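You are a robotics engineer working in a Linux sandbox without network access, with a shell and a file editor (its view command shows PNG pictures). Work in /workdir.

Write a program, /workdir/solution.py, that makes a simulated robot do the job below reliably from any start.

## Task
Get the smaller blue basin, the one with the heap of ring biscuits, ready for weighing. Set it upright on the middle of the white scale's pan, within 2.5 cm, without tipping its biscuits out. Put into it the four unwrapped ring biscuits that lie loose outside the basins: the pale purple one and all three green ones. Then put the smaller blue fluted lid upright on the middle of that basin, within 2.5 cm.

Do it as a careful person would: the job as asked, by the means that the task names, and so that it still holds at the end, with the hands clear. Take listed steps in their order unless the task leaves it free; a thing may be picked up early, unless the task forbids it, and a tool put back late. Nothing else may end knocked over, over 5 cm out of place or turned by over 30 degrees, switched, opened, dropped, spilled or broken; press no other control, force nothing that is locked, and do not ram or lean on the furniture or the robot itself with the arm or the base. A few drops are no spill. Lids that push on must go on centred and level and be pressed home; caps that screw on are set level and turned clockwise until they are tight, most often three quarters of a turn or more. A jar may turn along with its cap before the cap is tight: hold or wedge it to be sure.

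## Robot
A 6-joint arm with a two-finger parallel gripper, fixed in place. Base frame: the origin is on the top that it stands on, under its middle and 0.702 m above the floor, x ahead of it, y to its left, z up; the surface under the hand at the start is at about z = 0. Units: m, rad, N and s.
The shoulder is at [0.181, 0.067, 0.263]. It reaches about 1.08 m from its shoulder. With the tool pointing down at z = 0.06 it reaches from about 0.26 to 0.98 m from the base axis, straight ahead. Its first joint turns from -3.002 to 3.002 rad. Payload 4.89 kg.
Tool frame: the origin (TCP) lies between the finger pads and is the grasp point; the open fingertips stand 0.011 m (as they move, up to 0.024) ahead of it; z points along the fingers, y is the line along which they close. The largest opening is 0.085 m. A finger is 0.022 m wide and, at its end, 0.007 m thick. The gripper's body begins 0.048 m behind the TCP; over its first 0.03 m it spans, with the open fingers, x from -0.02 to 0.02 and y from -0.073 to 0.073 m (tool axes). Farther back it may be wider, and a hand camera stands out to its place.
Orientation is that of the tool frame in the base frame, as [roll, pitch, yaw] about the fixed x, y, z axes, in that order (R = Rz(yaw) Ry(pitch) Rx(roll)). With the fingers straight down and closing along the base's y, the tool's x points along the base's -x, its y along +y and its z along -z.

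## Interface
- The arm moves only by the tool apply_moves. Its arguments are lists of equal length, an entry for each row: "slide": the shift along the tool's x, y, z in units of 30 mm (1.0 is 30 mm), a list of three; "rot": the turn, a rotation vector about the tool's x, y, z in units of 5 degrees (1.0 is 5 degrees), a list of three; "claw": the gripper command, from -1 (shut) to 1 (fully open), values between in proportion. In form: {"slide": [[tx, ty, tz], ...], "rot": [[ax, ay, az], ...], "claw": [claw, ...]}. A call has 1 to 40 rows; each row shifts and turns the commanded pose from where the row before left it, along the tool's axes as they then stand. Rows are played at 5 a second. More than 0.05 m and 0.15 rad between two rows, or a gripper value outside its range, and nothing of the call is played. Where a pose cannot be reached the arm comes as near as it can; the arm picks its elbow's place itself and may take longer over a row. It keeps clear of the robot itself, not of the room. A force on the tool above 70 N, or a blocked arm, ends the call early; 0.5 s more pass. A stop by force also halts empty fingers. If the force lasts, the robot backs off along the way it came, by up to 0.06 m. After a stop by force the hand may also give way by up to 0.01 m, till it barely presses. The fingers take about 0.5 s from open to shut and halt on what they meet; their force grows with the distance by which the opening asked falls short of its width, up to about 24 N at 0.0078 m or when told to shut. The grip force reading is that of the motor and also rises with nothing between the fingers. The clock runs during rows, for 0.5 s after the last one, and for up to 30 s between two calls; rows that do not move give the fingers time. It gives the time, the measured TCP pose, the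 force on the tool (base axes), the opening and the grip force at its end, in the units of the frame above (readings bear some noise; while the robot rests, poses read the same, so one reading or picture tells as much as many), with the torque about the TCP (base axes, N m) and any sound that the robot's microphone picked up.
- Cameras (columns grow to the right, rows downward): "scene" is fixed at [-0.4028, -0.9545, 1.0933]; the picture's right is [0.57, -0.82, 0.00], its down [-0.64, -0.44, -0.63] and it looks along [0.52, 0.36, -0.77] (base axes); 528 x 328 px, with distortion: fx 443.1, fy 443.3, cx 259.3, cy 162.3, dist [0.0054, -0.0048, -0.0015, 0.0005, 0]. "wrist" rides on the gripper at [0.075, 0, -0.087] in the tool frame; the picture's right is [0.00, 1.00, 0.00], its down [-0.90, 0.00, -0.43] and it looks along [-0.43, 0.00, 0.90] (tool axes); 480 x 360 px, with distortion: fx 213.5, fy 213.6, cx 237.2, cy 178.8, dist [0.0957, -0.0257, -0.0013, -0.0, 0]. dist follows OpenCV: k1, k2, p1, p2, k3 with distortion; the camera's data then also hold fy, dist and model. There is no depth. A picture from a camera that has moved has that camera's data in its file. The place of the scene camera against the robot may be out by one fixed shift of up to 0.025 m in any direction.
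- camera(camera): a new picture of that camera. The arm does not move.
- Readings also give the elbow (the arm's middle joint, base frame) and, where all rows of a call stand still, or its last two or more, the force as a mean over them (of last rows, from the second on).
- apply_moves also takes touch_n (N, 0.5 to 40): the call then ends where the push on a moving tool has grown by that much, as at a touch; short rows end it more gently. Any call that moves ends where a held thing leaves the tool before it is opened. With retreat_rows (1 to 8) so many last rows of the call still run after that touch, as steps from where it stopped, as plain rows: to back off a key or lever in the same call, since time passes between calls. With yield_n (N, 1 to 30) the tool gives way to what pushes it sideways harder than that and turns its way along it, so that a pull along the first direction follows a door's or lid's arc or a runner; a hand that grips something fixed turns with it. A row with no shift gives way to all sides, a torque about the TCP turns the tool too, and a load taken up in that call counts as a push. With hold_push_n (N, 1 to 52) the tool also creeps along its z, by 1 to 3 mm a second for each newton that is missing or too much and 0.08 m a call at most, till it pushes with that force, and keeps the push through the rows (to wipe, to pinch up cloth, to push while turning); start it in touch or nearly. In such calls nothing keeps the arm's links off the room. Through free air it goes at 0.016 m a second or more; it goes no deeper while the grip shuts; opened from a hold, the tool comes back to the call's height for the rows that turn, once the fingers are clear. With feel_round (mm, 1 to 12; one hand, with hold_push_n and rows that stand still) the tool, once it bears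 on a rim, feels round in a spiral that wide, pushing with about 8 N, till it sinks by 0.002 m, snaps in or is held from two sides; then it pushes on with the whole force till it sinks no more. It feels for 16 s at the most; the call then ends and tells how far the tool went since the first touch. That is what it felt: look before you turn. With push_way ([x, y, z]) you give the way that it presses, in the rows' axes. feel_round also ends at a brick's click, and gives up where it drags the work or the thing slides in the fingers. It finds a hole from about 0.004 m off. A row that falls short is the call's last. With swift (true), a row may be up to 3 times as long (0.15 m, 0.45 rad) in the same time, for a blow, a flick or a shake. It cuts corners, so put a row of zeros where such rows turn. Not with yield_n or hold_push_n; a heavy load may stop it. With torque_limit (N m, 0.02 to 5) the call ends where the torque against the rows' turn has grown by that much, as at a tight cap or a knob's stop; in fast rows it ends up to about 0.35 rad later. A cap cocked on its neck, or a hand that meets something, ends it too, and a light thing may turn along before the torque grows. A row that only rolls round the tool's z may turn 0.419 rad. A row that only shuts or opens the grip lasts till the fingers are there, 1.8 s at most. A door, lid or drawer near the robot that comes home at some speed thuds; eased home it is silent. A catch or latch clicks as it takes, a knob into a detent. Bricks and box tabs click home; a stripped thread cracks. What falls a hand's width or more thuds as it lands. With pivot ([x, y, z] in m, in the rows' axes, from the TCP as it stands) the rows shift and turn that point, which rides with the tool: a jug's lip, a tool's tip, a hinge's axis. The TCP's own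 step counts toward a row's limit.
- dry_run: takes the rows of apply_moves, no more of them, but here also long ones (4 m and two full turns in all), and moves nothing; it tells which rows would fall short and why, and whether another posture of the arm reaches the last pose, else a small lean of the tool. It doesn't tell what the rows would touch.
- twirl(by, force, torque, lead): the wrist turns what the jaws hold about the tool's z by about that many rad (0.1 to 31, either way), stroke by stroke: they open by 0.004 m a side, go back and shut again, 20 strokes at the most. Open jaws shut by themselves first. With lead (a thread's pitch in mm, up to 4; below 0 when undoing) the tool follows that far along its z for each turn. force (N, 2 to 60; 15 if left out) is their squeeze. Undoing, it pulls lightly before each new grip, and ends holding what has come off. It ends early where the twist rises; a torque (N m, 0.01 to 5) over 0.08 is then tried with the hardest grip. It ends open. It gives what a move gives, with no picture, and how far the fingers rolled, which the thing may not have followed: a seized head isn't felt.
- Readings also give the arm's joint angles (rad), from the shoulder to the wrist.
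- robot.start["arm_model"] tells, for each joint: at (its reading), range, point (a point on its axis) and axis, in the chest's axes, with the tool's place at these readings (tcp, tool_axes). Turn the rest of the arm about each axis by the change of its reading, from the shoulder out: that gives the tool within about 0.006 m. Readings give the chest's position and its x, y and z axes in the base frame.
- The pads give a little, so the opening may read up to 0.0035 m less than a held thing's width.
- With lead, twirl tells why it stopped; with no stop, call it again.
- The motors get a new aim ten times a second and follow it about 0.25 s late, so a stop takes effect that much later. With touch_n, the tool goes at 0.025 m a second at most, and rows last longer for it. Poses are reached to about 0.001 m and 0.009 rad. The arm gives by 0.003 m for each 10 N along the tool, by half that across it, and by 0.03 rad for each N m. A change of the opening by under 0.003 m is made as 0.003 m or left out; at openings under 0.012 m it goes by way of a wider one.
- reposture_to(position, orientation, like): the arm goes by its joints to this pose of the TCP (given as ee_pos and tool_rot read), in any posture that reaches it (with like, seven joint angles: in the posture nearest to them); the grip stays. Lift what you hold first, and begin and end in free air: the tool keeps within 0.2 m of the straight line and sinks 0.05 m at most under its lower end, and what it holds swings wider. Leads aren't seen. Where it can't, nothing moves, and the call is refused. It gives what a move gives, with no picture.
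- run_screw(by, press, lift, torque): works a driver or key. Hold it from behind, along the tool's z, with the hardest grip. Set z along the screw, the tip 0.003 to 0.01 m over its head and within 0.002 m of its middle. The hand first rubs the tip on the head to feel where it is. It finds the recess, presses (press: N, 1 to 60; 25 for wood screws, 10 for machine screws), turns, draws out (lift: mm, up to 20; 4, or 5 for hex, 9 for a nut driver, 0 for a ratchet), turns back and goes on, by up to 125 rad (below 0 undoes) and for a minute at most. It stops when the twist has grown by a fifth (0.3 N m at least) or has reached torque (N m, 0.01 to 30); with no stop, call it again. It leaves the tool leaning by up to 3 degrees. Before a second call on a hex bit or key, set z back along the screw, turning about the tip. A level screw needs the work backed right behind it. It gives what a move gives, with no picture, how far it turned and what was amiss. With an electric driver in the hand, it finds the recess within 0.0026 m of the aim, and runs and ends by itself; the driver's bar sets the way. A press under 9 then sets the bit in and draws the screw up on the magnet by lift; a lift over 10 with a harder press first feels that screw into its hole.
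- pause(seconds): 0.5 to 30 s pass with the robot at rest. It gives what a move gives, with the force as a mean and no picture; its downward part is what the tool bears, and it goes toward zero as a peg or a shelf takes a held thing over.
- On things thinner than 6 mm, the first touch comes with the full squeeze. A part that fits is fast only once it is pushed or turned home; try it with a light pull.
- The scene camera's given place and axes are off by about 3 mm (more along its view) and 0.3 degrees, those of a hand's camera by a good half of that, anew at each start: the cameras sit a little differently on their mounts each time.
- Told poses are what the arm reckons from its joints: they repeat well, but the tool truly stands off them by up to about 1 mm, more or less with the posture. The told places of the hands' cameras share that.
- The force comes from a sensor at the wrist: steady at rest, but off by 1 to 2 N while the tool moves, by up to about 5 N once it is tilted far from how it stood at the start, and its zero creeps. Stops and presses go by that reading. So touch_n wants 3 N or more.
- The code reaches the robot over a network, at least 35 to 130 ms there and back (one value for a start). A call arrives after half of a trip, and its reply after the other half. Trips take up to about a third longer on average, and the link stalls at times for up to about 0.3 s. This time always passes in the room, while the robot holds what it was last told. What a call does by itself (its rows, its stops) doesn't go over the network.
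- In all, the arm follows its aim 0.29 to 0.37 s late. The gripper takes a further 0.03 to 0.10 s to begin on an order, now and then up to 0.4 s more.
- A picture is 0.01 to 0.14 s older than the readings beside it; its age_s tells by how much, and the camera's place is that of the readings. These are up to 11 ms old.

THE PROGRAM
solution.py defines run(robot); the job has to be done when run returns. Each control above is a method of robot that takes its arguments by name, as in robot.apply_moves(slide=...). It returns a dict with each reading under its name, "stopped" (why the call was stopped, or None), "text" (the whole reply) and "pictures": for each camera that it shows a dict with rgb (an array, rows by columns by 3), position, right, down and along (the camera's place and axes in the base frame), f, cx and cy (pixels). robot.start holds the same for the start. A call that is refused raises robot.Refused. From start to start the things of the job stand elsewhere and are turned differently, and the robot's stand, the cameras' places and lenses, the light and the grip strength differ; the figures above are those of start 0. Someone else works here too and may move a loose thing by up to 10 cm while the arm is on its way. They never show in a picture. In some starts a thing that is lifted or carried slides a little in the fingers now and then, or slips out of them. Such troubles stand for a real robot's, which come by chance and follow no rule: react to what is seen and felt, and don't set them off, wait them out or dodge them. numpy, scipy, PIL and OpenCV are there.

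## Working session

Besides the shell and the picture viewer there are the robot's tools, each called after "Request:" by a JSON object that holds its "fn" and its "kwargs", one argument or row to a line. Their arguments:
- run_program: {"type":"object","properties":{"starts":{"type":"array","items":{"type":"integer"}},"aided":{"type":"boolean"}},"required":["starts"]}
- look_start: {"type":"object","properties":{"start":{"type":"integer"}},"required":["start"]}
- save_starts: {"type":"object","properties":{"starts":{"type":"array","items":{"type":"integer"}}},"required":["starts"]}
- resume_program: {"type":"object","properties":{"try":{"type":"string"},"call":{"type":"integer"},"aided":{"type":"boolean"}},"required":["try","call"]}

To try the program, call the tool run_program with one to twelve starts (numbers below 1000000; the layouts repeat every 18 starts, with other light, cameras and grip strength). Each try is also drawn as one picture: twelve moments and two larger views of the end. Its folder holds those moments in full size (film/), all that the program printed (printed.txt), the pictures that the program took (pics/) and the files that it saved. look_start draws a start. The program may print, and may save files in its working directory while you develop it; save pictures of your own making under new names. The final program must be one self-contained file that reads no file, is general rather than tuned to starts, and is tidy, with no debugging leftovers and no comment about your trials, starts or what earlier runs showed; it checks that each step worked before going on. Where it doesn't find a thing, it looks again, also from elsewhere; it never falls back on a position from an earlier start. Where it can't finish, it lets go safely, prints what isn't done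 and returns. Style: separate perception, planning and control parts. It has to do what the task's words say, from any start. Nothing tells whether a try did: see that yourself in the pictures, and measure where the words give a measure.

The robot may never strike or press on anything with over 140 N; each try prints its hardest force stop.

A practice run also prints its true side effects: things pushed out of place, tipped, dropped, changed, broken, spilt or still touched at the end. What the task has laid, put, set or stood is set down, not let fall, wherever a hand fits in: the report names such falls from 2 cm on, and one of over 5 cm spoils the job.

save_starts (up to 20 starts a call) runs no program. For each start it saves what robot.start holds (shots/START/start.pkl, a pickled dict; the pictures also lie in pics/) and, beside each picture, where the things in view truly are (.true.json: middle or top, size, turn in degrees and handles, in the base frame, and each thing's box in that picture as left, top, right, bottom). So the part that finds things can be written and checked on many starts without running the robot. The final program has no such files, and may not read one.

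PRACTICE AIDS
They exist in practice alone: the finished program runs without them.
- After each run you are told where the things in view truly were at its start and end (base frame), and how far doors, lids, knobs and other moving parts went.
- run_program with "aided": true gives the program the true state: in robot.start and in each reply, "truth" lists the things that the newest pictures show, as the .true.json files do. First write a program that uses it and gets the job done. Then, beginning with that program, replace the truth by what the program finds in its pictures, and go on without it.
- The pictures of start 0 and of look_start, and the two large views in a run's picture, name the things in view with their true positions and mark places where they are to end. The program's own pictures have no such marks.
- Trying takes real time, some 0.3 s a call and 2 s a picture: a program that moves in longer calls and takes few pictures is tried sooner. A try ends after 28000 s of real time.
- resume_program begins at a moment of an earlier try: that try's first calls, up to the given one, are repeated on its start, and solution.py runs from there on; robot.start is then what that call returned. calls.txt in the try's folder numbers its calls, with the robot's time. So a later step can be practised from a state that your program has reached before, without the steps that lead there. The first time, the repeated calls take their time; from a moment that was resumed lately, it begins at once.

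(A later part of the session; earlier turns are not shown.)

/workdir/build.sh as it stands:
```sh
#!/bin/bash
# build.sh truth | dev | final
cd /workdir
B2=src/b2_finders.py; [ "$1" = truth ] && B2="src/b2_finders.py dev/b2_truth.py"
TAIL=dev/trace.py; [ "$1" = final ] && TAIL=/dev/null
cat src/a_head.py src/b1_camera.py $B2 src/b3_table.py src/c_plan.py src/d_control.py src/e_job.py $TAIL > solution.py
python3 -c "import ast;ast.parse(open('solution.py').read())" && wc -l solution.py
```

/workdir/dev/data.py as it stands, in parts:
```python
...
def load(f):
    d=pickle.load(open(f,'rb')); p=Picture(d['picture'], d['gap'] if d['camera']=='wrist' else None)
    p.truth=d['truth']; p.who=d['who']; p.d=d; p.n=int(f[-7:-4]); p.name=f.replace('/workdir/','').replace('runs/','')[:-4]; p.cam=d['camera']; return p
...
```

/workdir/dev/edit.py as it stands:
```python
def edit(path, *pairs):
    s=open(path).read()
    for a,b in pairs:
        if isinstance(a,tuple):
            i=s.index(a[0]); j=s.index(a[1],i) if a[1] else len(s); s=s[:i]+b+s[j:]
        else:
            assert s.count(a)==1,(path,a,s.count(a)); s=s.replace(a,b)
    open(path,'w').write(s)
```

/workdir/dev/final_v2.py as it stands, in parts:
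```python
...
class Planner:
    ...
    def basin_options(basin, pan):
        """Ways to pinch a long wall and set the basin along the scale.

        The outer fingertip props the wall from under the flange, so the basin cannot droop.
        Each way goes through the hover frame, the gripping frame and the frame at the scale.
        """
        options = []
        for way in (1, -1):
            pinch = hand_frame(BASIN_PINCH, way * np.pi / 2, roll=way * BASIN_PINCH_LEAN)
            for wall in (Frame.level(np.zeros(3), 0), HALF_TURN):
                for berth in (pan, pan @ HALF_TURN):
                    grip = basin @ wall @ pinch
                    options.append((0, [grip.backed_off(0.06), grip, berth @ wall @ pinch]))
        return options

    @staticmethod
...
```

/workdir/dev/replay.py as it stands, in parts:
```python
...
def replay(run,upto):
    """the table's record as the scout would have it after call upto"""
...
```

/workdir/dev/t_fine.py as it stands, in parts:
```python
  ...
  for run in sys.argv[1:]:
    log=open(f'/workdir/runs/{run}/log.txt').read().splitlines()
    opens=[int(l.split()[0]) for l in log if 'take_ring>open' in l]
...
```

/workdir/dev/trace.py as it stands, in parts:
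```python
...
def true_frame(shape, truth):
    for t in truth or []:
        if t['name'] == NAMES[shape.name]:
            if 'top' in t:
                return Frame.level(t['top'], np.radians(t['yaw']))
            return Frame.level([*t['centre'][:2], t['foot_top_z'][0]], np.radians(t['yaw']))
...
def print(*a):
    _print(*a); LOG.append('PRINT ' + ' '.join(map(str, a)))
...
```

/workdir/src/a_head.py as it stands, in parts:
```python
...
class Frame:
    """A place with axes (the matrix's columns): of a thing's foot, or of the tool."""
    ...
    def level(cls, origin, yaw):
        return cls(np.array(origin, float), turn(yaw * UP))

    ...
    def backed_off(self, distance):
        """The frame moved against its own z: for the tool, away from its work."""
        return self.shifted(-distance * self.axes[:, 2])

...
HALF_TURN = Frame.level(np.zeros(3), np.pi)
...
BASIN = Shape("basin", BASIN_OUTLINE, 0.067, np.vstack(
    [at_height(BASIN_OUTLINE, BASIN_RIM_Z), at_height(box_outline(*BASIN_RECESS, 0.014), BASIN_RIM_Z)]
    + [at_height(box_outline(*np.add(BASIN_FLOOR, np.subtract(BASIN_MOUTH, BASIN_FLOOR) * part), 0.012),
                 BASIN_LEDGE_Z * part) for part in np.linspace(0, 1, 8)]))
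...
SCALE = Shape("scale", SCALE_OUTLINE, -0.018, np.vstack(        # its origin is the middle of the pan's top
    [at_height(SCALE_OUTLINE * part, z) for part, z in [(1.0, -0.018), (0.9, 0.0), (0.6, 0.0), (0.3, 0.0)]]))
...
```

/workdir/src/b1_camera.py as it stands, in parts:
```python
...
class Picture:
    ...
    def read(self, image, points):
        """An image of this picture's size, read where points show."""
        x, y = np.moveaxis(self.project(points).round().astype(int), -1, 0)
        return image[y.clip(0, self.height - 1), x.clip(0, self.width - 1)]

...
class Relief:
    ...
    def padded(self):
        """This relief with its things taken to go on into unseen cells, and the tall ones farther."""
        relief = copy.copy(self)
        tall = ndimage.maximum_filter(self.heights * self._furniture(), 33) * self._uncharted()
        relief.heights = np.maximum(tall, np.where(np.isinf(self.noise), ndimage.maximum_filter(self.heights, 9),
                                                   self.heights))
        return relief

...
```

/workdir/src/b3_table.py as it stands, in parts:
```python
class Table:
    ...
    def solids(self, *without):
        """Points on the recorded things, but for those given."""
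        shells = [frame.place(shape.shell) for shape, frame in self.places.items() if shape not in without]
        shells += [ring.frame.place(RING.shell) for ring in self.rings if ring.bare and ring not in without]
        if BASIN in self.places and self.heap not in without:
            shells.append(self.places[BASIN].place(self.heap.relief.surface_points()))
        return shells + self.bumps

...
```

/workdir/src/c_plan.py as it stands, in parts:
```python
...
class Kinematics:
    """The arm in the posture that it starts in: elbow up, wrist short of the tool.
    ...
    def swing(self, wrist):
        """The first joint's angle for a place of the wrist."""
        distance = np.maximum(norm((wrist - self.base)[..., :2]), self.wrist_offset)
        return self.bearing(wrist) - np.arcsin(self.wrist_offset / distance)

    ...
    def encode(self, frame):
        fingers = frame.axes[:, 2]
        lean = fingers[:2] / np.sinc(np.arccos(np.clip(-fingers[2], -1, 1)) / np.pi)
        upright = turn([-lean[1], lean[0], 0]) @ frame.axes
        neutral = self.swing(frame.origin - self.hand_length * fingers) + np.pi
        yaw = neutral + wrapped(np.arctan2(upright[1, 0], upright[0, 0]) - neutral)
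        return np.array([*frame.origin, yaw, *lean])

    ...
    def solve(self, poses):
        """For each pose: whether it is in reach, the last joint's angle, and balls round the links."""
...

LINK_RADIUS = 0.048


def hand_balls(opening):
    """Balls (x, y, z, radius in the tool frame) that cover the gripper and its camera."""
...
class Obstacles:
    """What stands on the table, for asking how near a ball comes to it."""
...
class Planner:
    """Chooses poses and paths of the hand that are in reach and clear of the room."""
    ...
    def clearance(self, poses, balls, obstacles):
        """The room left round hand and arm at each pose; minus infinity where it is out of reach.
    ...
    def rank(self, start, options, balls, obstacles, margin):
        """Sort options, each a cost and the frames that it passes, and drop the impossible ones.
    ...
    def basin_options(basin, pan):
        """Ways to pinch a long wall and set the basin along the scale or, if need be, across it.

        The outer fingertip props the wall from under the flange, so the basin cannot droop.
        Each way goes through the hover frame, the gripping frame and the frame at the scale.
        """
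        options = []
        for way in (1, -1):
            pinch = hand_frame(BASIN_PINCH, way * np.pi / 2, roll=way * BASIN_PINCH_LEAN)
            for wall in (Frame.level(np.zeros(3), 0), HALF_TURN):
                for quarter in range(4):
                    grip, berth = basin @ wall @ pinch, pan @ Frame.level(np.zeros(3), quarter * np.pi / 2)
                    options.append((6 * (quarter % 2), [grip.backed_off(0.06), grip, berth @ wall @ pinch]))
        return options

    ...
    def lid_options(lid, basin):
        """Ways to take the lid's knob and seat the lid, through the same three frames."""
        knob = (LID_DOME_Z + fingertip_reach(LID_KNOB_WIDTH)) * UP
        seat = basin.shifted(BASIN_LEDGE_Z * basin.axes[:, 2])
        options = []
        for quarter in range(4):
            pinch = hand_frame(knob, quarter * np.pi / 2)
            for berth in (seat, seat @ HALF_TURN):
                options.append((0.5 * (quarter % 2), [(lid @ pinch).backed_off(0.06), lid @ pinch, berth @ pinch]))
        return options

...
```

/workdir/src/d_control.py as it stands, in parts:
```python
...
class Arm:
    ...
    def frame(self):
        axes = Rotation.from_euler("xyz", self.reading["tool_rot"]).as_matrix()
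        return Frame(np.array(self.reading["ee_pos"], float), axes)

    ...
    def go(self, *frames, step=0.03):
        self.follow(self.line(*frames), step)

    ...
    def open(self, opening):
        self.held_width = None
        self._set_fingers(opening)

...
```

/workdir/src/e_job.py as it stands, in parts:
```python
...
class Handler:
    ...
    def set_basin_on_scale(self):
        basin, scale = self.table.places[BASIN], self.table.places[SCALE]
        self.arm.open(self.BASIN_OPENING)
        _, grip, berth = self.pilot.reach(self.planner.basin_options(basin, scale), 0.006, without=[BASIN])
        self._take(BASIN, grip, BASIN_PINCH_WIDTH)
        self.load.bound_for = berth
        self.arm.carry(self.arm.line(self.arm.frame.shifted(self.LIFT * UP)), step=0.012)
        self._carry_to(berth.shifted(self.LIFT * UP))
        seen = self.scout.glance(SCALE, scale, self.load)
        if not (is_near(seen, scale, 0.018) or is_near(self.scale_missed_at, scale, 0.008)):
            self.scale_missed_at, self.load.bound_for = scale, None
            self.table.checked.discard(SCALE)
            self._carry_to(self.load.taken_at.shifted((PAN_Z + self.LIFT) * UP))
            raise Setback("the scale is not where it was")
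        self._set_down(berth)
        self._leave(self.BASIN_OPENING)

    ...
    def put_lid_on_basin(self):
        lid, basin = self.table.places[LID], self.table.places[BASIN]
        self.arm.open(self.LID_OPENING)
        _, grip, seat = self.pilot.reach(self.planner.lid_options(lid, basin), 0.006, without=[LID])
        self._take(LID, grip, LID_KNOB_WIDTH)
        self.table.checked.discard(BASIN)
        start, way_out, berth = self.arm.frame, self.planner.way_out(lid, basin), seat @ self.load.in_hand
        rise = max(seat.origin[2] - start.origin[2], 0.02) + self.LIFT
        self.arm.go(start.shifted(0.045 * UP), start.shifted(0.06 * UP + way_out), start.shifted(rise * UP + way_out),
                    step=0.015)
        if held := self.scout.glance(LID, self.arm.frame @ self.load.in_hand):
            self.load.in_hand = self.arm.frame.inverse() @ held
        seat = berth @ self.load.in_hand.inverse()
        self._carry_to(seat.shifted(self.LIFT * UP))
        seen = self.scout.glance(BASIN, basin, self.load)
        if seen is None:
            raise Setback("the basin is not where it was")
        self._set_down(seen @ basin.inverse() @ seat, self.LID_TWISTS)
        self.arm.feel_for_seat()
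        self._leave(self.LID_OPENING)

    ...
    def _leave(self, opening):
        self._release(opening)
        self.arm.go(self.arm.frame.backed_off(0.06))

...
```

View /workdir/view/s057.png

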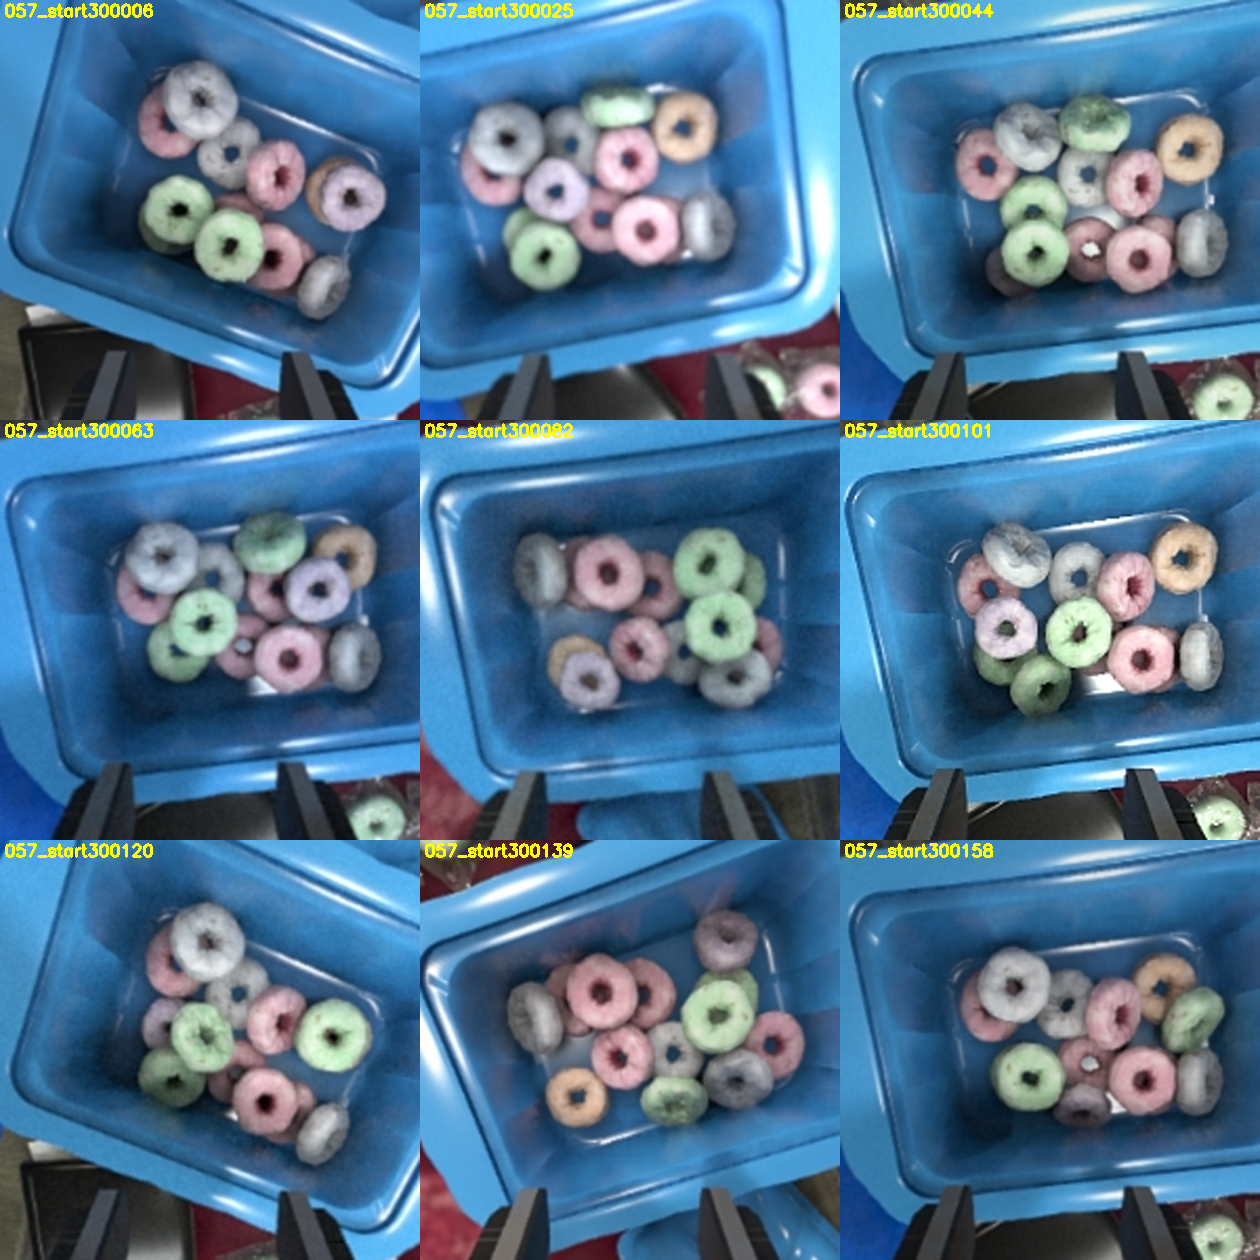

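View /workdir/runs/057_start300025/film.png

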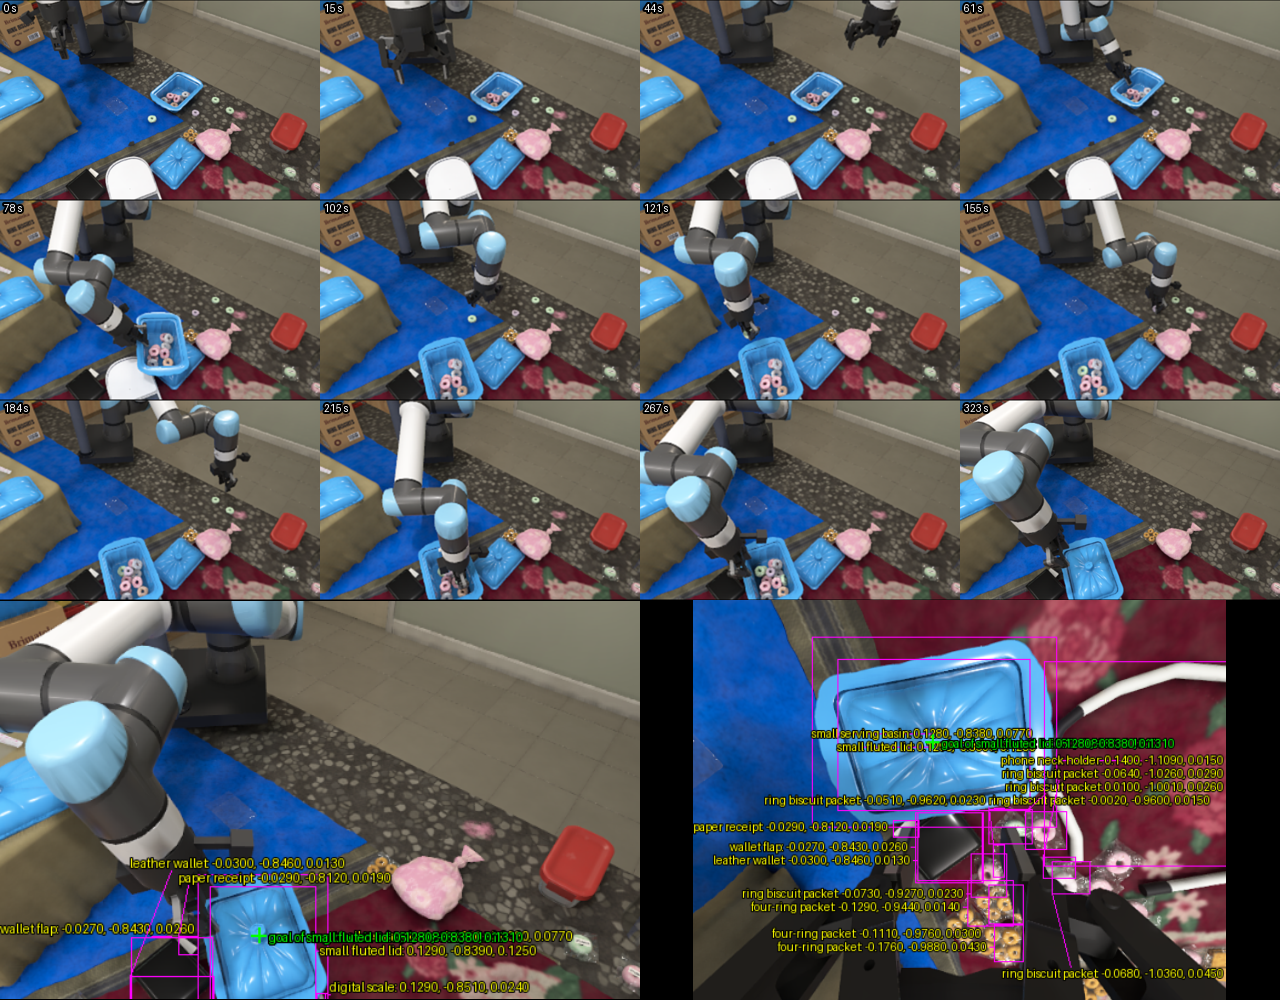

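```bash
cd /workdir && cat dev/basins.py; python3 dev/basins.py view/b158.png runs/057_start300158 0.195 -0.836; cat > dev/t_retreat.py <<'E'
import sys; sys.path.insert(0,'/workdir/dev')
from data import *
for k in range(18):
    s=pickle.load(open(f'/workdir/shots/{k}/start.pkl','rb')); kin=Kinematics(s)
    T=json.load(open(f'/workdir/shots/{k}/pics/000_scene.true.json'))['things']
    b,p=true_frame(BASIN,T) if 0 else None,None
    for t in T:
        if t['name']=='small serving basin': b=Frame.level([*t['centre'][:2],0],np.radians(t['yaw']))
        if t['name']=='scale pan': p=Frame.level(t['top'],np.radians(t['yaw']))
    out=[]
    for c,fr in Planner.basin_options(b,p):
        if c: continue
        P=np.array([kin.encode(f) for f in fr+[fr[-1].backed_off(d) for d in (0.03,0.06)]])
        ok,roll,links=kin.solve(P)
        out.append(''.join('+' if o else '-' for o in ok)+f'({kin.swing(links[:,1])[-1]:.2f})')
    print(k,p.origin.round(2),' '.join(out))
E
python3 dev/t_retreat.py
```

```text
# every close look into the basin on the scale, of one run
import sys,glob,json,cv2,numpy as np
def looks(d,pan):
    out=[]
    for f in sorted(glob.glob(d+'/pics/*_wrist.json')):
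        c=json.load(open(f)); p=np.array(c['position']); a=np.array(c['along'])
        t=np.array([*pan,0.06]); v=t-p; R=np.array([c['right'],c['down'],c['along']]); q=R@v
        u=q[:2]/q[2]*c['f']+(c['cx'],c['cy'])
        if 0.27<p[2]<0.36 and abs(u[0]-240)<45 and 100<u[1]<165:
            im=cv2.imread(f[:-5]+'.png'); x,y=int(u[0]),int(u[1])
            tile=cv2.resize(im[y-55:y+55,x-64:x+64],None,fx=2.5,fy=2.5,interpolation=cv2.INTER_CUBIC)
            cv2.putText(tile,d[-6:]+' '+f.split('/')[-1][:3],(4,16),0,0.55,(0,255,255),2); out.append(tile)
    return out
rows=[]
for d,x,y in zip(*[iter(sys.argv[2:])]*3):
    L=looks('/workdir/runs/'+d,(float(x),float(y)))[1::2]; print(d,len(L))
    L=L[1:5]; L+=[np.zeros_like(L[0])]*(4-len(L)); rows.append(np.hstack(L))
cv2.imwrite(sys.argv[1],np.vstack(rows))
runs/057_start300158 0
0 [ 0.16 -0.8   0.04] -++++(-1.32) -++++(-1.87) +++++(-1.87) +++++(-1.32) -+---(-1.32) -++++(-1.87) +++++(-1.87) ++---(-1.32)
1 [ 0.12 -0.84  0.04] +++++(-1.37) +++--(-1.90) +++--(-1.90) +++++(-1.37) ++---(-1.37) +++--(-1.90) +++--(-1.90) ++---(-1.37)
2 [ 0.2  -0.84  0.04] +++++(-1.29) ++++-(-1.82) ++++-(-1.82) +++++(-1.29) ++---(-1.29) ++++-(-1.82) ++++-(-1.82) ++---(-1.29)
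3 [ 0.2  -0.84  0.04] +++++(-1.29) ++++-(-1.82) ++++-(-1.82) +++++(-1.29) ++---(-1.29) ++++-(-1.82) ++++-(-1.82) ++---(-1.29)
4 [ 0.2  -0.84  0.04] +++++(-1.29) ++++-(-1.82) ++++-(-1.82) +++++(-1.29) ++---(-1.29) ++++-(-1.82) ++++-(-1.82) ++---(-1.29)
5 [ 0.2  -0.84  0.04] +++++(-1.29) ++++-(-1.82) ++++-(-1.82) +++++(-1.29) ++---(-1.29) ++++-(-1.82) ++++-(-1.82) ++---(-1.29)
6 [ 0.68 -0.45  0.04] -++++(-0.50) -++++(-1.08) +++++(-1.08) +++++(-0.50) -+---(-0.50) -++++(-1.08) +++++(-1.08) ++---(-0.50)
7 [ 0.48 -0.45  0.04] --+++(-0.66) --+++(-1.32) +++++(-1.32) +++++(-0.66) -----(-0.66) --+++(-1.32) +++++(-1.32) ++---(-0.66)
8 [ 0.2  -0.84  0.04] +++++(-1.29) ++++-(-1.82) ++++-(-1.82) +++++(-1.29) ++---(-1.29) ++++-(-1.82) ++++-(-1.82) ++---(-1.29)
9 [ 0.16 -0.8   0.04] -++++(-1.32) -++++(-1.87) +++++(-1.87) +++++(-1.32) -+---(-1.32) -++++(-1.87) +++++(-1.87) ++---(-1.32)
10 [ 0.12 -0.84  0.04] +++++(-1.37) +++--(-1.90) +++--(-1.90) +++++(-1.37) ++---(-1.37) +++--(-1.90) +++--(-1.90) ++---(-1.37)
11 [ 0.12 -0.76  0.04] --+++(-1.35) --+++(-1.92) +++++(-1.92) +++++(-1.35) -----(-1.35) --+++(-1.92) +++++(-1.92) ++---(-1.35)
12 [ 0.16 -0.8   0.04] -++++(-1.32) -++++(-1.87) +++++(-1.87) +++++(-1.32) -+---(-1.32) -++++(-1.87) +++++(-1.87) ++---(-1.32)
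13 [ 0.16 -0.8   0.04] -++++(-1.32) -++++(-1.87) +++++(-1.87) +++++(-1.32) -+---(-1.32) -++++(-1.87) +++++(-1.87) ++---(-1.32)
14 [ 0.2  -0.84  0.04] +++++(-1.29) ++++-(-1.82) ++++-(-1.82) +++++(-1.29) ++---(-1.29) ++++-(-1.82) ++++-(-1.82) ++---(-1.29)
15 [ 0.12 -0.76  0.04] --+++(-1.35) --+++(-1.92) +++++(-1.92) +++++(-1.35) -----(-1.35) --+++(-1.92) +++++(-1.92) ++---(-1.35)
16 [ 0.12 -0.76  0.04] --+++(-1.35) --+++(-1.92) +++++(-1.92) +++++(-1.35) -----(-1.35) --+++(-1.92) +++++(-1.92) ++---(-1.35)
17 [ 0.2  -0.84  0.04] +++++(-1.29) ++++-(-1.82) ++++-(-1.82) +++++(-1.29) ++---(-1.29) ++++-(-1.82) ++++-(-1.82) ++---(-1.29)Traceback (most recent call last):
  File "/workdir/dev/basins.py", line 17, in <module>
    L=L[1:5]; L+=[np.zeros_like(L[0])]*(4-len(L)); rows.append(np.hstack(L))
                                ~^^^
IndexError: list index out of range
```

View /workdir/view/b158.png

```text
The path /workdir/view/b158.png does not exist. Please provide a valid path.
```

```bash
cd /workdir && python3 dev/basins.py view/b158.png 057_start300158 0.195 -0.836 057_start300044 0.195 -0.836 057_start300006 0.16 -0.8; python3 - <<'E'
import sys; sys.path.insert(0,'dev')
from edit import edit
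edit('src/c_plan.py', ("""        Each way goes through the hover frame, the gripping frame and the frame at the scale.
""","""        Each way goes through the hover and gripping frames, the frame at the scale and the retreat from it.
"""),
("""                    grip, berth = basin @ wall @ pinch, pan @ Frame.level(np.zeros(3), quarter * np.pi / 2)
                    options.append((6 * (quarter % 2), [grip.backed_off(0.06), grip, berth @ wall @ pinch]))
""","""                    grip = basin @ wall @ pinch
                    berth = pan @ Frame.level(np.zeros(3), quarter * np.pi / 2) @ wall @ pinch
                    options.append((6 * (quarter % 2), [grip.backed_off(HOVER), grip, berth, berth.backed_off(HOVER)]))
"""),
("""seat the lid, through the same three frames.""","""seat the lid, through the same four frames."""),
("""            for berth in (seat, seat @ HALF_TURN):
                options.append((0.5 * (quarter % 2), [(lid @ pinch).backed_off(0.06), lid @ pinch, berth @ pinch]))
""","""            grip = lid @ pinch
            for berth in (seat @ pinch, seat @ HALF_TURN @ pinch):
                options.append((0.5 * (quarter % 2), [grip.backed_off(HOVER), grip, berth, berth.backed_off(HOVER)]))
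"""),
("""LINK_RADIUS = 0.048
""","""LINK_RADIUS = 0.048
HOVER = 0.06        # how far the hand stands off the basin or lid before it grips and after it lets go
"""))
edit('src/e_job.py', ("_, grip, berth = self.pilot","_, grip, berth, _ = self.pilot"),("_, grip, seat = self.pilot","_, grip, seat, _ = self.pilot"),
("self.arm.go(self.arm.frame.backed_off(0.06))","self.arm.go(self.arm.frame.backed_off(HOVER))"))
E
./build.sh dev; awk 'length>120{print FILENAME": "FNR}' src/*.py
```

```text
057_start300158 6
057_start300044 6
057_start300006 6
1774 solution.py
```

View /workdir/view/b158.png

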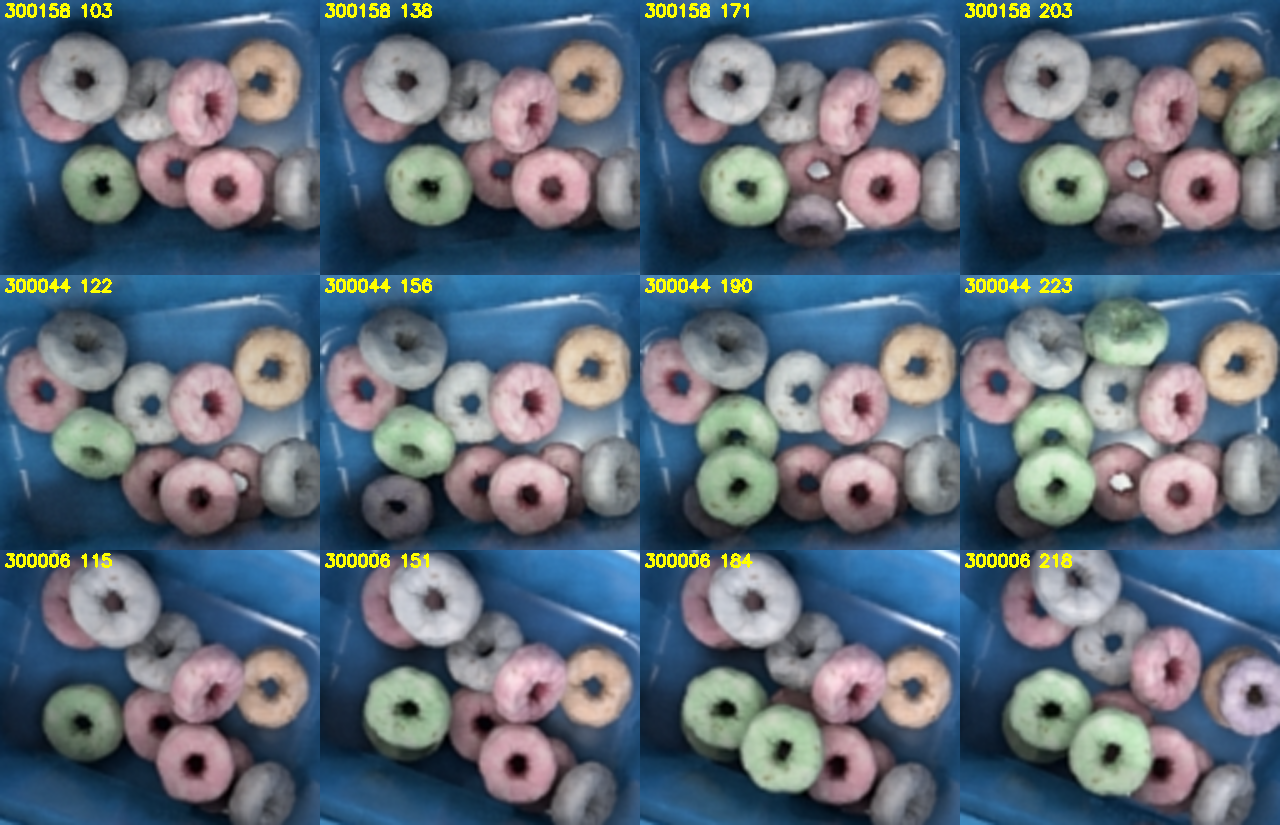

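```bash
cd /workdir && cat > dev/t_opt.py <<'E'
import sys; sys.path.insert(0,'/workdir/dev')
from replay import *
import os
seen=set()
for d in sorted(glob.glob('/workdir/runs/0[2-5]*'),reverse=True):
    run=d.split('/')[-1]; k=int(run.split('start')[1])%18
    if k in seen or not os.path.exists(d+'/log.txt'): continue
    log=open(d+'/log.txt').read().splitlines()
    if not any('survey' in l for l in log[:3]) or not any('err [' in l for l in log): continue
    n=[int(l.split()[0]) for l in log if 'set_basin_on_scale>open' in l]
    if not n: continue
    seen.add(k)
    kin,T,here=replay(run,n[0]); pl=Planner(kin)
    opts=pl.basin_options(T.places[BASIN],T.places[SCALE])
    ob=Obstacles(T.relief.padded(),T.solids(BASIN)); balls=hand_balls(0.042)
    out=[]
    for cut in (3,4):
        o=[(c,f[:cut]) for c,f in opts]
        r=pl.rank(here,o,balls,ob,0.006)
        idx=[next(i for i,(c,f) in enumerate(o) if f is fr) for fr in r]
        room=pl.clearance(np.array([kin.encode(f) for f in r[0]]),balls,ob)
        out.append(f"{idx[:4]} room {(1000*room).round()}")
    print(k,run,' -> '.join(out),flush=True)
E
timeout 570 python3 dev/t_opt.py
```

```text
Traceback (most recent call last):
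  File "/workdir/dev/t_opt.py", line 23, in <module>
    print(k,run,' -> '.join(out),flush=True)
    ~~~~~^^^^^^^^^^^^^^^^^^^^^^^^^^^^^^^^^^^
TypeError: print() got an unexpected keyword argument 'flush'
```

```bash
cd /workdir && sed -i 's/,flush=True//' dev/t_opt.py && timeout 570 python3 -u dev/t_opt.py
```

```text
17 056_start71 [6, 10, 12, 0] room [50. 10. 20.] -> [6, 0] room [50. 10. 20. 76.]
1 055_start163 [10, 6, 4, 12] room [72. 18. 20.] -> [6, 0, 9, 1] room [53. 11. 20. 76.]
0 055_start162 [6, 12, 4, 7] room [51. 11. 20.] -> [6, 12, 4, 7] room [51. 11. 20. 76.]
3 054_start165 [10, 6, 4, 12] room [68. 16. 20.] -> [6, 0] room [58. 10. 20. 76.]
15 053_start159 [6, 12, 4, 7] room [50. 12. 20.] -> [6, 12, 4, 7] room [50. 12. 20. 76.]
13 053_start157 [6, 12, 4, 7] room [55.  8. 20.] -> [6, 12, 4, 7] room [55.  8. 20. 76.]
8 053_start134 [10, 6, 12, 0] room [72. 16. 20.] -> [6, 0, 9, 1] room [ 6.  7. 20. 76.]
12 052_start156 [6, 12, 4, 7] room [65. 11. 20.] -> [6, 12, 4, 7] room [65. 11. 20. 76.]
10 052_start154 [10, 0, 2, 12] room [10.  5. 20.] -> [0, 6] room [10.  5. 20. 76.]
9 042_start81 [6, 12, 4, 7] room [66.  7. 20.] -> [6, 12, 4, 7] room [66.  7. 20. 76.]
6 042_start78 [6, 4, 12] room [60.  8. 20.] -> [6, 4, 12] room [60.  8. 20. 76.]
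4 042_start76 [6, 10, 12, 0] room [63.  9. 20.] -> [6, 0, 9, 1] room [63.  9. 20. 76.]
2 042_start74 [0, 10, 2, 12] room [68. 13. 20.] -> [0, 6] room [68. 13. 20. 76.]
```

Request:
{"fn": "run_program", "kwargs": {
  "starts": [300025,165,134,154],
  "aided": true
}}

```text
start 300025: the program ran to its end; ended at 305 s after 208 calls; force stops 0; side effects: none; picture: runs/058_start300025/film.png
truly, at the start (base frame, m): small serving basin middle [0.343, -0.442, 0.034], turned 135.0 degrees; scale pan top [0.124, -0.836, 0.043], turned 16.0 degrees; ring biscuit middle [0.414, -0.537, 0.007], turned -92.0 degrees; ring biscuit middle [0.571, -0.539, 0.008], turned -64.0 degrees; ring biscuit middle [0.219, -0.559, 0.014], turned 93.0 degrees; ring biscuit middle [0.524, -0.469, 0.008], turned 112.0 degrees; small fluted lid middle [0.3, -0.766, 0.028], turned 132.0 degrees; large fluted lid middle [-0.272, -0.635, 0.27], turned 126.0 degrees; top peel-off strip middle [-0.321, -0.464, 0.251], its own corners [[-0.289, -0.479, 0.252], [-0.349, -0.443, 0.251], [-0.352, -0.449, 0.251], [-0.293, -0.485, 0.252]], 100% lying open; peel-off strip middle [-0.322, -0.466, 0.25], its own corners [[-0.289, -0.479, 0.25], [-0.351, -0.446, 0.25], [-0.354, -0.452, 0.25], [-0.293, -0.486, 0.25]], 100% lying open; spare self-seal bag middle [-0.346, -0.509, 0.25], its own corners [[-0.287, -0.475, 0.249], [-0.348, -0.442, 0.249], [-0.401, -0.539, 0.25], [-0.34, -0.572, 0.251]], 100% lying open; top self-seal bag middle [-0.347, -0.506, 0.252], its own corners [[-0.286, -0.475, 0.251], [-0.346, -0.438, 0.251], [-0.404, -0.532, 0.252], [-0.344, -0.569, 0.252]], 100% lying open; spare self-seal bag middle [-0.347, -0.512, 0.248], its own corners [[-0.289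, -0.477, 0.248], [-0.351, -0.444, 0.248], [-0.402, -0.542, 0.248], [-0.34, -0.575, 0.248]], 100% lying open; spare self-seal bag middle [-0.348, -0.515, 0.246], its own corners [[-0.291, -0.478, 0.246], [-0.354, -0.447, 0.246], [-0.402, -0.547, 0.246], [-0.339, -0.577, 0.247]], 100% lying open; spare self-seal bag middle [-0.349, -0.508, 0.249], its own corners [[-0.288, -0.479, 0.249], [-0.346, -0.44, 0.248], [-0.407, -0.532, 0.249], [-0.349, -0.571, 0.249]], 100% lying open; spare self-seal bag middle [-0.35, -0.511, 0.247], its own corners [[-0.29, -0.48, 0.247], [-0.349, -0.443, 0.247], [-0.407, -0.537, 0.247], [-0.348, -0.574, 0.247]], 100% lying open
truly, at the end (base frame, m): small serving basin middle [0.125, -0.838, 0.077], turned -165.0 degrees; small fluted lid middle [0.127, -0.837, 0.125], turned -165.0 degrees; digital scale middle [0.129, -0.851, 0.024], turned 16.0 degrees; wallet flap middle [-0.027, -0.843, 0.026], turned to -0.0 degrees (shut 0.0, open 175.0); paper receipt middle [-0.029, -0.812, 0.019], its own corners [[0.012, -0.794, 0.019], [-0.018, -0.769, 0.019], [-0.07, -0.83, 0.019], [-0.039, -0.856, 0.019]], 100% lying open; leather wallet middle [-0.03, -0.846, 0.013], turned 132.0 degrees; ring biscuit packet middle [-0.002, -0.96, 0.015], turned 144.0 degrees; ring biscuit packet middle [-0.051, -0.962, 0.023], turned -172.0 degrees; rubber scrap middle [0.129, -0.673, 0.008], turned 135.0 degrees; ring biscuit packet middle [0.01, -1.001, 0.026], turned -171.0 degrees; ring biscuit packet middle [-0.068, -1.036, 0.045], turned -128.0 degrees; ring biscuit packet middle [-0.064, -1.026, 0.029], turned 169.0 degrees; four-ring packet middle [-0.129, -0.944, 0.014], turned 133.0 degrees; four-ring packet middle [-0.081, -1.006, 0.014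], turned 166.0 degrees; four-ring packet middle [-0.179, -0.899, 0.013], turned 136.0 degrees; phone neck holder middle [0.14, -1.109, 0.015], turned 135.0 degrees
truly, parts that move: scale tare key slides from 0 (shut) to 2 (open) mm: -0 at the start, -0 to -0 on the way, -0 at the end; scale power key slides from 0 (shut) to 2 (open) mm: -0 at the start, -0 to -0 on the way, -0 at the end; wallet flap turns from 0 (shut) to 175 (open) degrees: -0 at the start, -0 to -0 on the way, -0 at the end
The job is done.
calls 208 time 304.7 cpu 39.9

start 165: the program ran to its end; ended at 361 s after 224 calls; force stops 0; side effects: none; picture: runs/058_start165/film.png
truly, at the start (base frame, m): small serving basin middle [0.414, -0.442, 0.034], turned 135.0 degrees; scale pan top [0.195, -0.836, 0.043], turned 16.0 degrees; ring biscuit middle [0.484, -0.571, 0.007], turned 66.0 degrees; ring biscuit middle [0.767, -0.583, 0.008], turned -179.0 degrees; ring biscuit middle [0.081, -0.601, 0.014], turned -31.0 degrees; ring biscuit middle [0.541, -0.493, 0.008], turned -161.0 degrees; small fluted lid middle [0.371, -0.766, 0.028], turned 132.0 degrees; ring biscuit middle [0.384, -0.439, 0.026], turned -145.0 degrees; ring biscuit middle [0.412, -0.465, 0.03], turned 149.0 degrees; ring biscuit middle [0.404, -0.433, 0.011], turned -74.0 degrees; ring biscuit middle [0.352, -0.462, 0.019], turned -38.0 degrees; ring biscuit middle [0.455, -0.439, 0.025], turned 81.0 degrees; ring biscuit middle [0.37, -0.448, 0.011], turned 32.0 degrees; ring biscuit middle [0.43, -0.45, 0.017], turned -118.0 degrees; ring biscuit middle [0.464, -0.424, 0.011], turned 129.0 degrees; ring biscuit middle [0.396, -0.488, 0.011], turned -28.0 degrees
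truly, at the end (base frame, m): small serving basin middle [0.192, -0.841, 0.077], turned -165.0 degrees; small fluted lid middle [0.194, -0.84, 0.125], turned -164.0 degrees; digital scale middle [0.199, -0.851, 0.024], turned 16.0 degrees; scale power key middle [0.17, -0.938, 0.033], slid to -0.0 (shut 0.0, open 0.002); wallet flap middle [0.044, -0.843, 0.026], turned to -0.0 degrees (shut 0.0, open 175.0); paper receipt middle [0.042, -0.812, 0.019], its own corners [[0.083, -0.794, 0.019], [0.052, -0.769, 0.019], [0.001, -0.83, 0.019], [0.031, -0.856, 0.019]], 100% lying open; leather wallet middle [0.04, -0.846, 0.013], turned 132.0 degrees; ring biscuit packet middle [0.069, -0.96, 0.015], turned 144.0 degrees; ring biscuit packet middle [0.081, -1.001, 0.026], turned -171.0 degrees; rubber scrap middle [0.2, -0.673, 0.008], turned 135.0 degrees; phone neck holder middle [0.211, -1.109, 0.015], turned 135.0 degrees; four-ring packet middle [0.443, -0.656, 0.012], turned 131.0 degrees; full carrier bag middle [0.552, -0.686, 0.029], turned 123.0 degrees
truly, parts that move: wallet flap turns from 0 (shut) to 175 (open) degrees: -0 at the start, -0 to -0 on the way, -0 at the end; scale tare key slides from 0 (shut) to 2 (open) mm: -0 at the start, -0 to -0 on the way, -0 at the end; scale power key slides from 0 (shut) to 2 (open) mm: -0 at the start, -0 to -0 on the way, -0 at the end
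The job is done.
calls 224 time 361.3 cpu 62.7

start 134: the program ran to its end; ended at 329 s after 220 calls; force stops 0; side effects: none; picture: runs/058_start134/film.png
truly, at the start (base frame, m): small serving basin middle [0.414, -0.442, 0.034], turned 135.0 degrees; scale pan top [0.195, -0.836, 0.043], turned 16.0 degrees; ring biscuit middle [0.455, -0.566, 0.007], turned 52.0 degrees; ring biscuit middle [0.644, -0.77, 0.008], turned -60.0 degrees; ring biscuit middle [0.165, -0.603, 0.014], turned -131.0 degrees; ring biscuit middle [0.549, -0.515, 0.008], turned -132.0 degrees; small fluted lid middle [0.371, -0.766, 0.028], turned 132.0 degrees; ring biscuit middle [0.455, -0.439, 0.025], turned 81.0 degrees; ring biscuit middle [0.384, -0.439, 0.026], turned -145.0 degrees; ring biscuit middle [0.412, -0.465, 0.03], turned 149.0 degrees; ring biscuit middle [0.464, -0.424, 0.011], turned 129.0 degrees; ring biscuit middle [0.43, -0.45, 0.017], turned -118.0 degrees; ring biscuit middle [0.404, -0.433, 0.011], turned -74.0 degrees; ring biscuit middle [0.37, -0.448, 0.011], turned 32.0 degrees; ring biscuit middle [0.352, -0.462, 0.019], turned -38.0 degrees; ring biscuit middle [0.396, -0.488, 0.011], turned -28.0 degrees
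truly, at the end (base frame, m): small serving basin middle [0.191, -0.837, 0.077], turned -166.0 degrees; small fluted lid middle [0.191, -0.838, 0.125], turned -167.0 degrees; digital scale middle [0.199, -0.851, 0.024], turned 16.0 degrees; scale tare key middle [0.27, -0.909, 0.033], slid to -0.0 (shut 0.0, open 0.002); rubber scrap middle [0.2, -0.673, 0.008], turned 135.0 degrees; wallet flap middle [0.044, -0.843, 0.026], turned to -0.0 degrees (shut 0.0, open 175.0); paper receipt middle [0.042, -0.812, 0.019], its own corners [[0.083, -0.794, 0.019], [0.052, -0.769, 0.019], [0.001, -0.83, 0.019], [0.031, -0.856, 0.019]], 100% lying open; leather wallet middle [0.04, -0.846, 0.013], turned 132.0 degrees; ring biscuit packet middle [0.069, -0.96, 0.015], turned 144.0 degrees; ring biscuit packet middle [0.081, -1.001, 0.026], turned -171.0 degrees; four-ring packet middle [0.443, -0.655, 0.012], turned 131.0 degrees; ring biscuit packet middle [0.019, -0.962, 0.023], turned -172.0 degrees; phone neck holder middle [0.211, -1.109, 0.015], turned 135.0 degrees; full carrier bag middle [0.553, -0.686, 0.029], turned 123.0 degrees
truly, parts that move: wallet flap turns from 0 (shut) to 175 (open) degrees: -0 at the start, -0 to -0 on the way, -0 at the end; scale tare key slides from 0 (shut) to 2 (open) mm: -0 at the start, -0 to -0 on the way, -0 at the end
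The job is done.
calls 220 time 328.8 cpu 42.9

start 154: the program ran to its end; ended at 354 s after 219 calls; force stops 0; side effects: none; picture: runs/058_start154/film.png
truly, at the start (base frame, m): small serving basin middle [0.343, -0.442, 0.034], turned 135.0 degrees; scale pan top [0.124, -0.836, 0.043], turned 16.0 degrees; ring biscuit middle [0.41, -0.547, 0.007], turned 49.0 degrees; ring biscuit middle [0.61, -0.773, 0.008], turned 158.0 degrees; ring biscuit middle [0.026, -0.62, 0.014], turned 3.0 degrees; ring biscuit middle [0.536, -0.46, 0.008], turned -68.0 degrees; small fluted lid middle [0.3, -0.766, 0.028], turned 132.0 degrees; large fluted lid middle [-0.272, -0.635, 0.27], turned 126.0 degrees; spare self-seal bag middle [-0.346, -0.509, 0.25], its own corners [[-0.287, -0.475, 0.249], [-0.348, -0.442, 0.249], [-0.401, -0.539, 0.25], [-0.34, -0.572, 0.251]], 100% lying open; top self-seal bag middle [-0.347, -0.506, 0.252], its own corners [[-0.286, -0.475, 0.251], [-0.346, -0.438, 0.251], [-0.404, -0.532, 0.252], [-0.344, -0.569, 0.252]], 100% lying open; spare self-seal bag middle [-0.347, -0.512, 0.248], its own corners [[-0.289, -0.477, 0.248], [-0.351, -0.444, 0.248], [-0.402, -0.542, 0.248], [-0.34, -0.575, 0.248]], 100% lying open; spare self-seal bag middle [-0.349, -0.508, 0.249], its own corners [[-0.288, -0.479, 0.249], [-0.346, -0.44, 0.248], [-0.407, -0.532, 0.249], [-0.349, -0.571, 0.249]], 100% lying open; crumpled film bag middle [0.06, -0.46, 0.008], its own corners [[0.051, -0.392, 0.008], [-0.004, -0.436, 0.009], [0.066, -0.522, 0.007], [0.12, -0.478, 0.007]], 100% lying open; cloth-covered box middle [-0.4, -0.549, 0.126], turned 135.0 degrees; rubber scrap middle [0.129, -0.673, 0.008], turned 135.0 degrees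; paper receipt middle [-0.029, -0.812, 0.019], its own corners [[0.012, -0.794, 0.019], [-0.018, -0.769, 0.019], [-0.07, -0.83, 0.019], [-0.039, -0.856, 0.019]], 100% lying open
truly, at the end (base frame, m): small serving basin middle [0.124, -0.845, 0.077], turned -164.0 degrees; small fluted lid middle [0.125, -0.846, 0.125], turned -164.0 degrees; digital scale middle [0.129, -0.851, 0.024], turned 16.0 degrees; wallet flap middle [-0.027, -0.843, 0.026], turned to -0.0 degrees (shut 0.0, open 175.0); ring biscuit packet middle [0.01, -1.001, 0.026], turned -171.0 degrees; ring biscuit packet middle [-0.002, -0.96, 0.015], turned 144.0 degrees; rubber scrap middle [0.129, -0.673, 0.008], turned 135.0 degrees; paper receipt middle [-0.029, -0.812, 0.019], its own corners [[0.012, -0.794, 0.019], [-0.018, -0.769, 0.019], [-0.07, -0.83, 0.019], [-0.039, -0.856, 0.019]], 100% lying open; leather wallet middle [-0.03, -0.846, 0.013], turned 132.0 degrees; phone neck holder middle [0.14, -1.109, 0.015], turned 135.0 degrees; ring biscuit packet middle [-0.051, -0.962, 0.023], turned -172.0 degrees; ring biscuit packet middle [-0.068, -1.036, 0.045], turned -128.0 degrees; four-ring packet middle [0.374, -0.654, 0.012], turned 130.0 degrees; four-ring packet middle [-0.111, -0.976, 0.03], turned 156.0 degrees; full carrier bag middle [0.483, -0.685, 0.029], turned 123.0 degrees; four-ring packet middle [-0.129, -0.944, 0.014], turned 133.0 degrees
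truly, parts that move: scale tare key slides from 0 (shut) to 2 (open) mm: -0 at the start, -0 to -0 on the way, -0 at the end; scale power key slides from 0 (shut) to 2 (open) mm: -0 at the start, -0 to -0 on the way, -0 at the end; wallet flap turns from 0 (shut) to 175 (open) degrees: -0 at the start, -0 to -0 on the way, -0 at the end
The job is done.
calls 219 time 353.5 cpu 46.8
```

```bash
cd /workdir; python3 dev/report.py 058; python3 dev/carries.py basin '058*' | tail -20; python3 dev/carries.py lid '058*' | tail; python3 dev/carries.py ring '058*' | tail -20
```

```text
== 058_start134 lid tries 3 dry 0
   confirm scale (0.4s): [ 0.196  -0.8338  0.043 ] yaw 16.4 tilt 0.0 match 0.95 err [1.  2.2 0. ] dyaw 0.4
    rings seen in basin 13 grips [0.0367, 0.0337, 0.0367, 0.0355] [9.0, 6.7, 6.5, 4.2]
== 058_start154 lid tries 1 dry 0
   confirm scale (0.5s): [ 0.1268 -0.8326  0.043 ] yaw 16.2 tilt 0.0 match 0.98 err [2.8 3.4 0. ] dyaw 0.2
    rings seen in basin 13 grips [0.0368, 0.0335, 0.0364, 0.0364] [9.2, 5.1, 6.5, 7.9]
== 058_start165 lid tries 1 dry 0
   confirm scale (0.4s): [ 0.1952 -0.8353  0.043 ] yaw 16.5 tilt 0.0 match 0.96 err [ 0.2  0.7 -0. ] dyaw 0.5
    rings seen in basin 13 grips [0.0369, 0.0369, 0.0369, 0.0333] [10.4, 10.2, 10.5, 5.3]
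== 058_start300025 lid tries 1 dry 0
   confirm scale (0.5s): [ 0.1268 -0.8347  0.043 ] yaw 16.5 tilt 0.0 match 0.93 err [2.8 1.3 0. ] dyaw 0.5
    rings seen in basin 13 grips [0.0365, 0.0329, 0.036, 0.0365] [9.2, 4.0, 5.9, 10.2]
058_start134 gap0 14.8 dev 0.0 dF 1.3 dFz+ 0.6 dT 0.2 
058_start154 gap0 14.8 dev 0.0 dF 1.2 dFz+ 0.3 dT 0.17 
058_start165 gap0 14.7 dev 0.0 dF 1.0 dFz+ 0.5 dT 0.13 
058_start300025 gap0 14.9 dev 0.0 dF 0.9 dFz+ 1.4 dT 0.14 
058_start134 gap0 26.4 dev 0.0 dF 1.0 dFz+ 0.6 dT 0.13 
058_start154 gap0 26.4 dev 0.0 dF 0.9 dFz+ 0.0 dT 0.08 
058_start165 gap0 26.4 dev 0.0 dF 0.7 dFz+ 0.5 dT 0.07 
058_start300025 gap0 26.4 dev 0.0 dF 0.7 dFz+ 1.0 dT 0.05 
058_start134 gap0 36.7 dev 0.3 dF 0.6 dFz+ 0.3 dT 0.07 
058_start134 gap0 33.7 dev 0.0 dF 0.9 dFz+ 0.7 dT 0.12 
058_start134 gap0 36.7 dev 0.0 dF 1.6 dFz+ 0.9 dT 0.12 
058_start134 gap0 35.5 dev 0.0 dF 1.2 dFz+ 1.3 dT 0.19 
058_start154 gap0 36.8 dev 0.8 dF 1.0 dFz+ 0.7 dT 0.09 [36.8, 36.8, 36.8, 36.8, 36.0, 36.0]
058_start154 gap0 33.5 dev 0.4 dF 1.1 dFz+ 0.9 dT 0.16 [33.5, 33.5, 33.1, 33.1, 33.1, 33.1, 33.1, 33.1]
058_start154 gap0 36.4 dev 0.8 dF 1.2 dFz+ 0.7 dT 0.17 [36.4, 36.4, 35.6, 35.6, 35.6, 35.6, 35.6, 35.6]
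058_start154 gap0 36.4 dev 0.0 dF 1.0 dFz+ 0.0 dT 0.14 
058_start165 gap0 36.9 dev 0.0 dF 0.5 dFz+ 0.6 dT 0.08 
058_start165 gap0 36.9 dev 0.0 dF 0.8 dFz+ 0.9 dT 0.07 
058_start165 gap0 36.9 dev 0.0 dF 0.6 dFz+ 0.4 dT 0.08 
058_start165 gap0 33.3 dev 0.0 dF 0.9 dFz+ 0.8 dT 0.06 
058_start300025 gap0 36.5 dev 0.0 dF 1.0 dFz+ 0.8 dT 0.16 
058_start300025 gap0 32.9 dev 0.0 dF 1.3 dFz+ 0.1 dT 0.1 
058_start300025 gap0 36.0 dev 0.0 dF 1.2 dFz+ 0.6 dT 0.16 
058_start300025 gap0 36.5 dev 0.0 dF 0.9 dFz+ 0.7 dT 0.1 
```

```bash
cd /workdir && ./build.sh final && awk 'length>120{print FILENAME": "FNR}' solution.py; cp solution.py dev/final_v4.py; python3 -c "print([(400014+19*k, (400014+19*k)%18) for k in range(18)])"; tail -5 solution.py
```

```text
1714 solution.py
[(400014, 0), (400033, 1), (400052, 2), (400071, 3), (400090, 4), (400109, 5), (400128, 6), (400147, 7), (400166, 8), (400185, 9), (400204, 10), (400223, 11), (400242, 12), (400261, 13), (400280, 14), (400299, 15), (400318, 16), (400337, 17)]
            and thing.tilt < np.radians(6))


def run(robot):
    Job(robot).carry_out()
```

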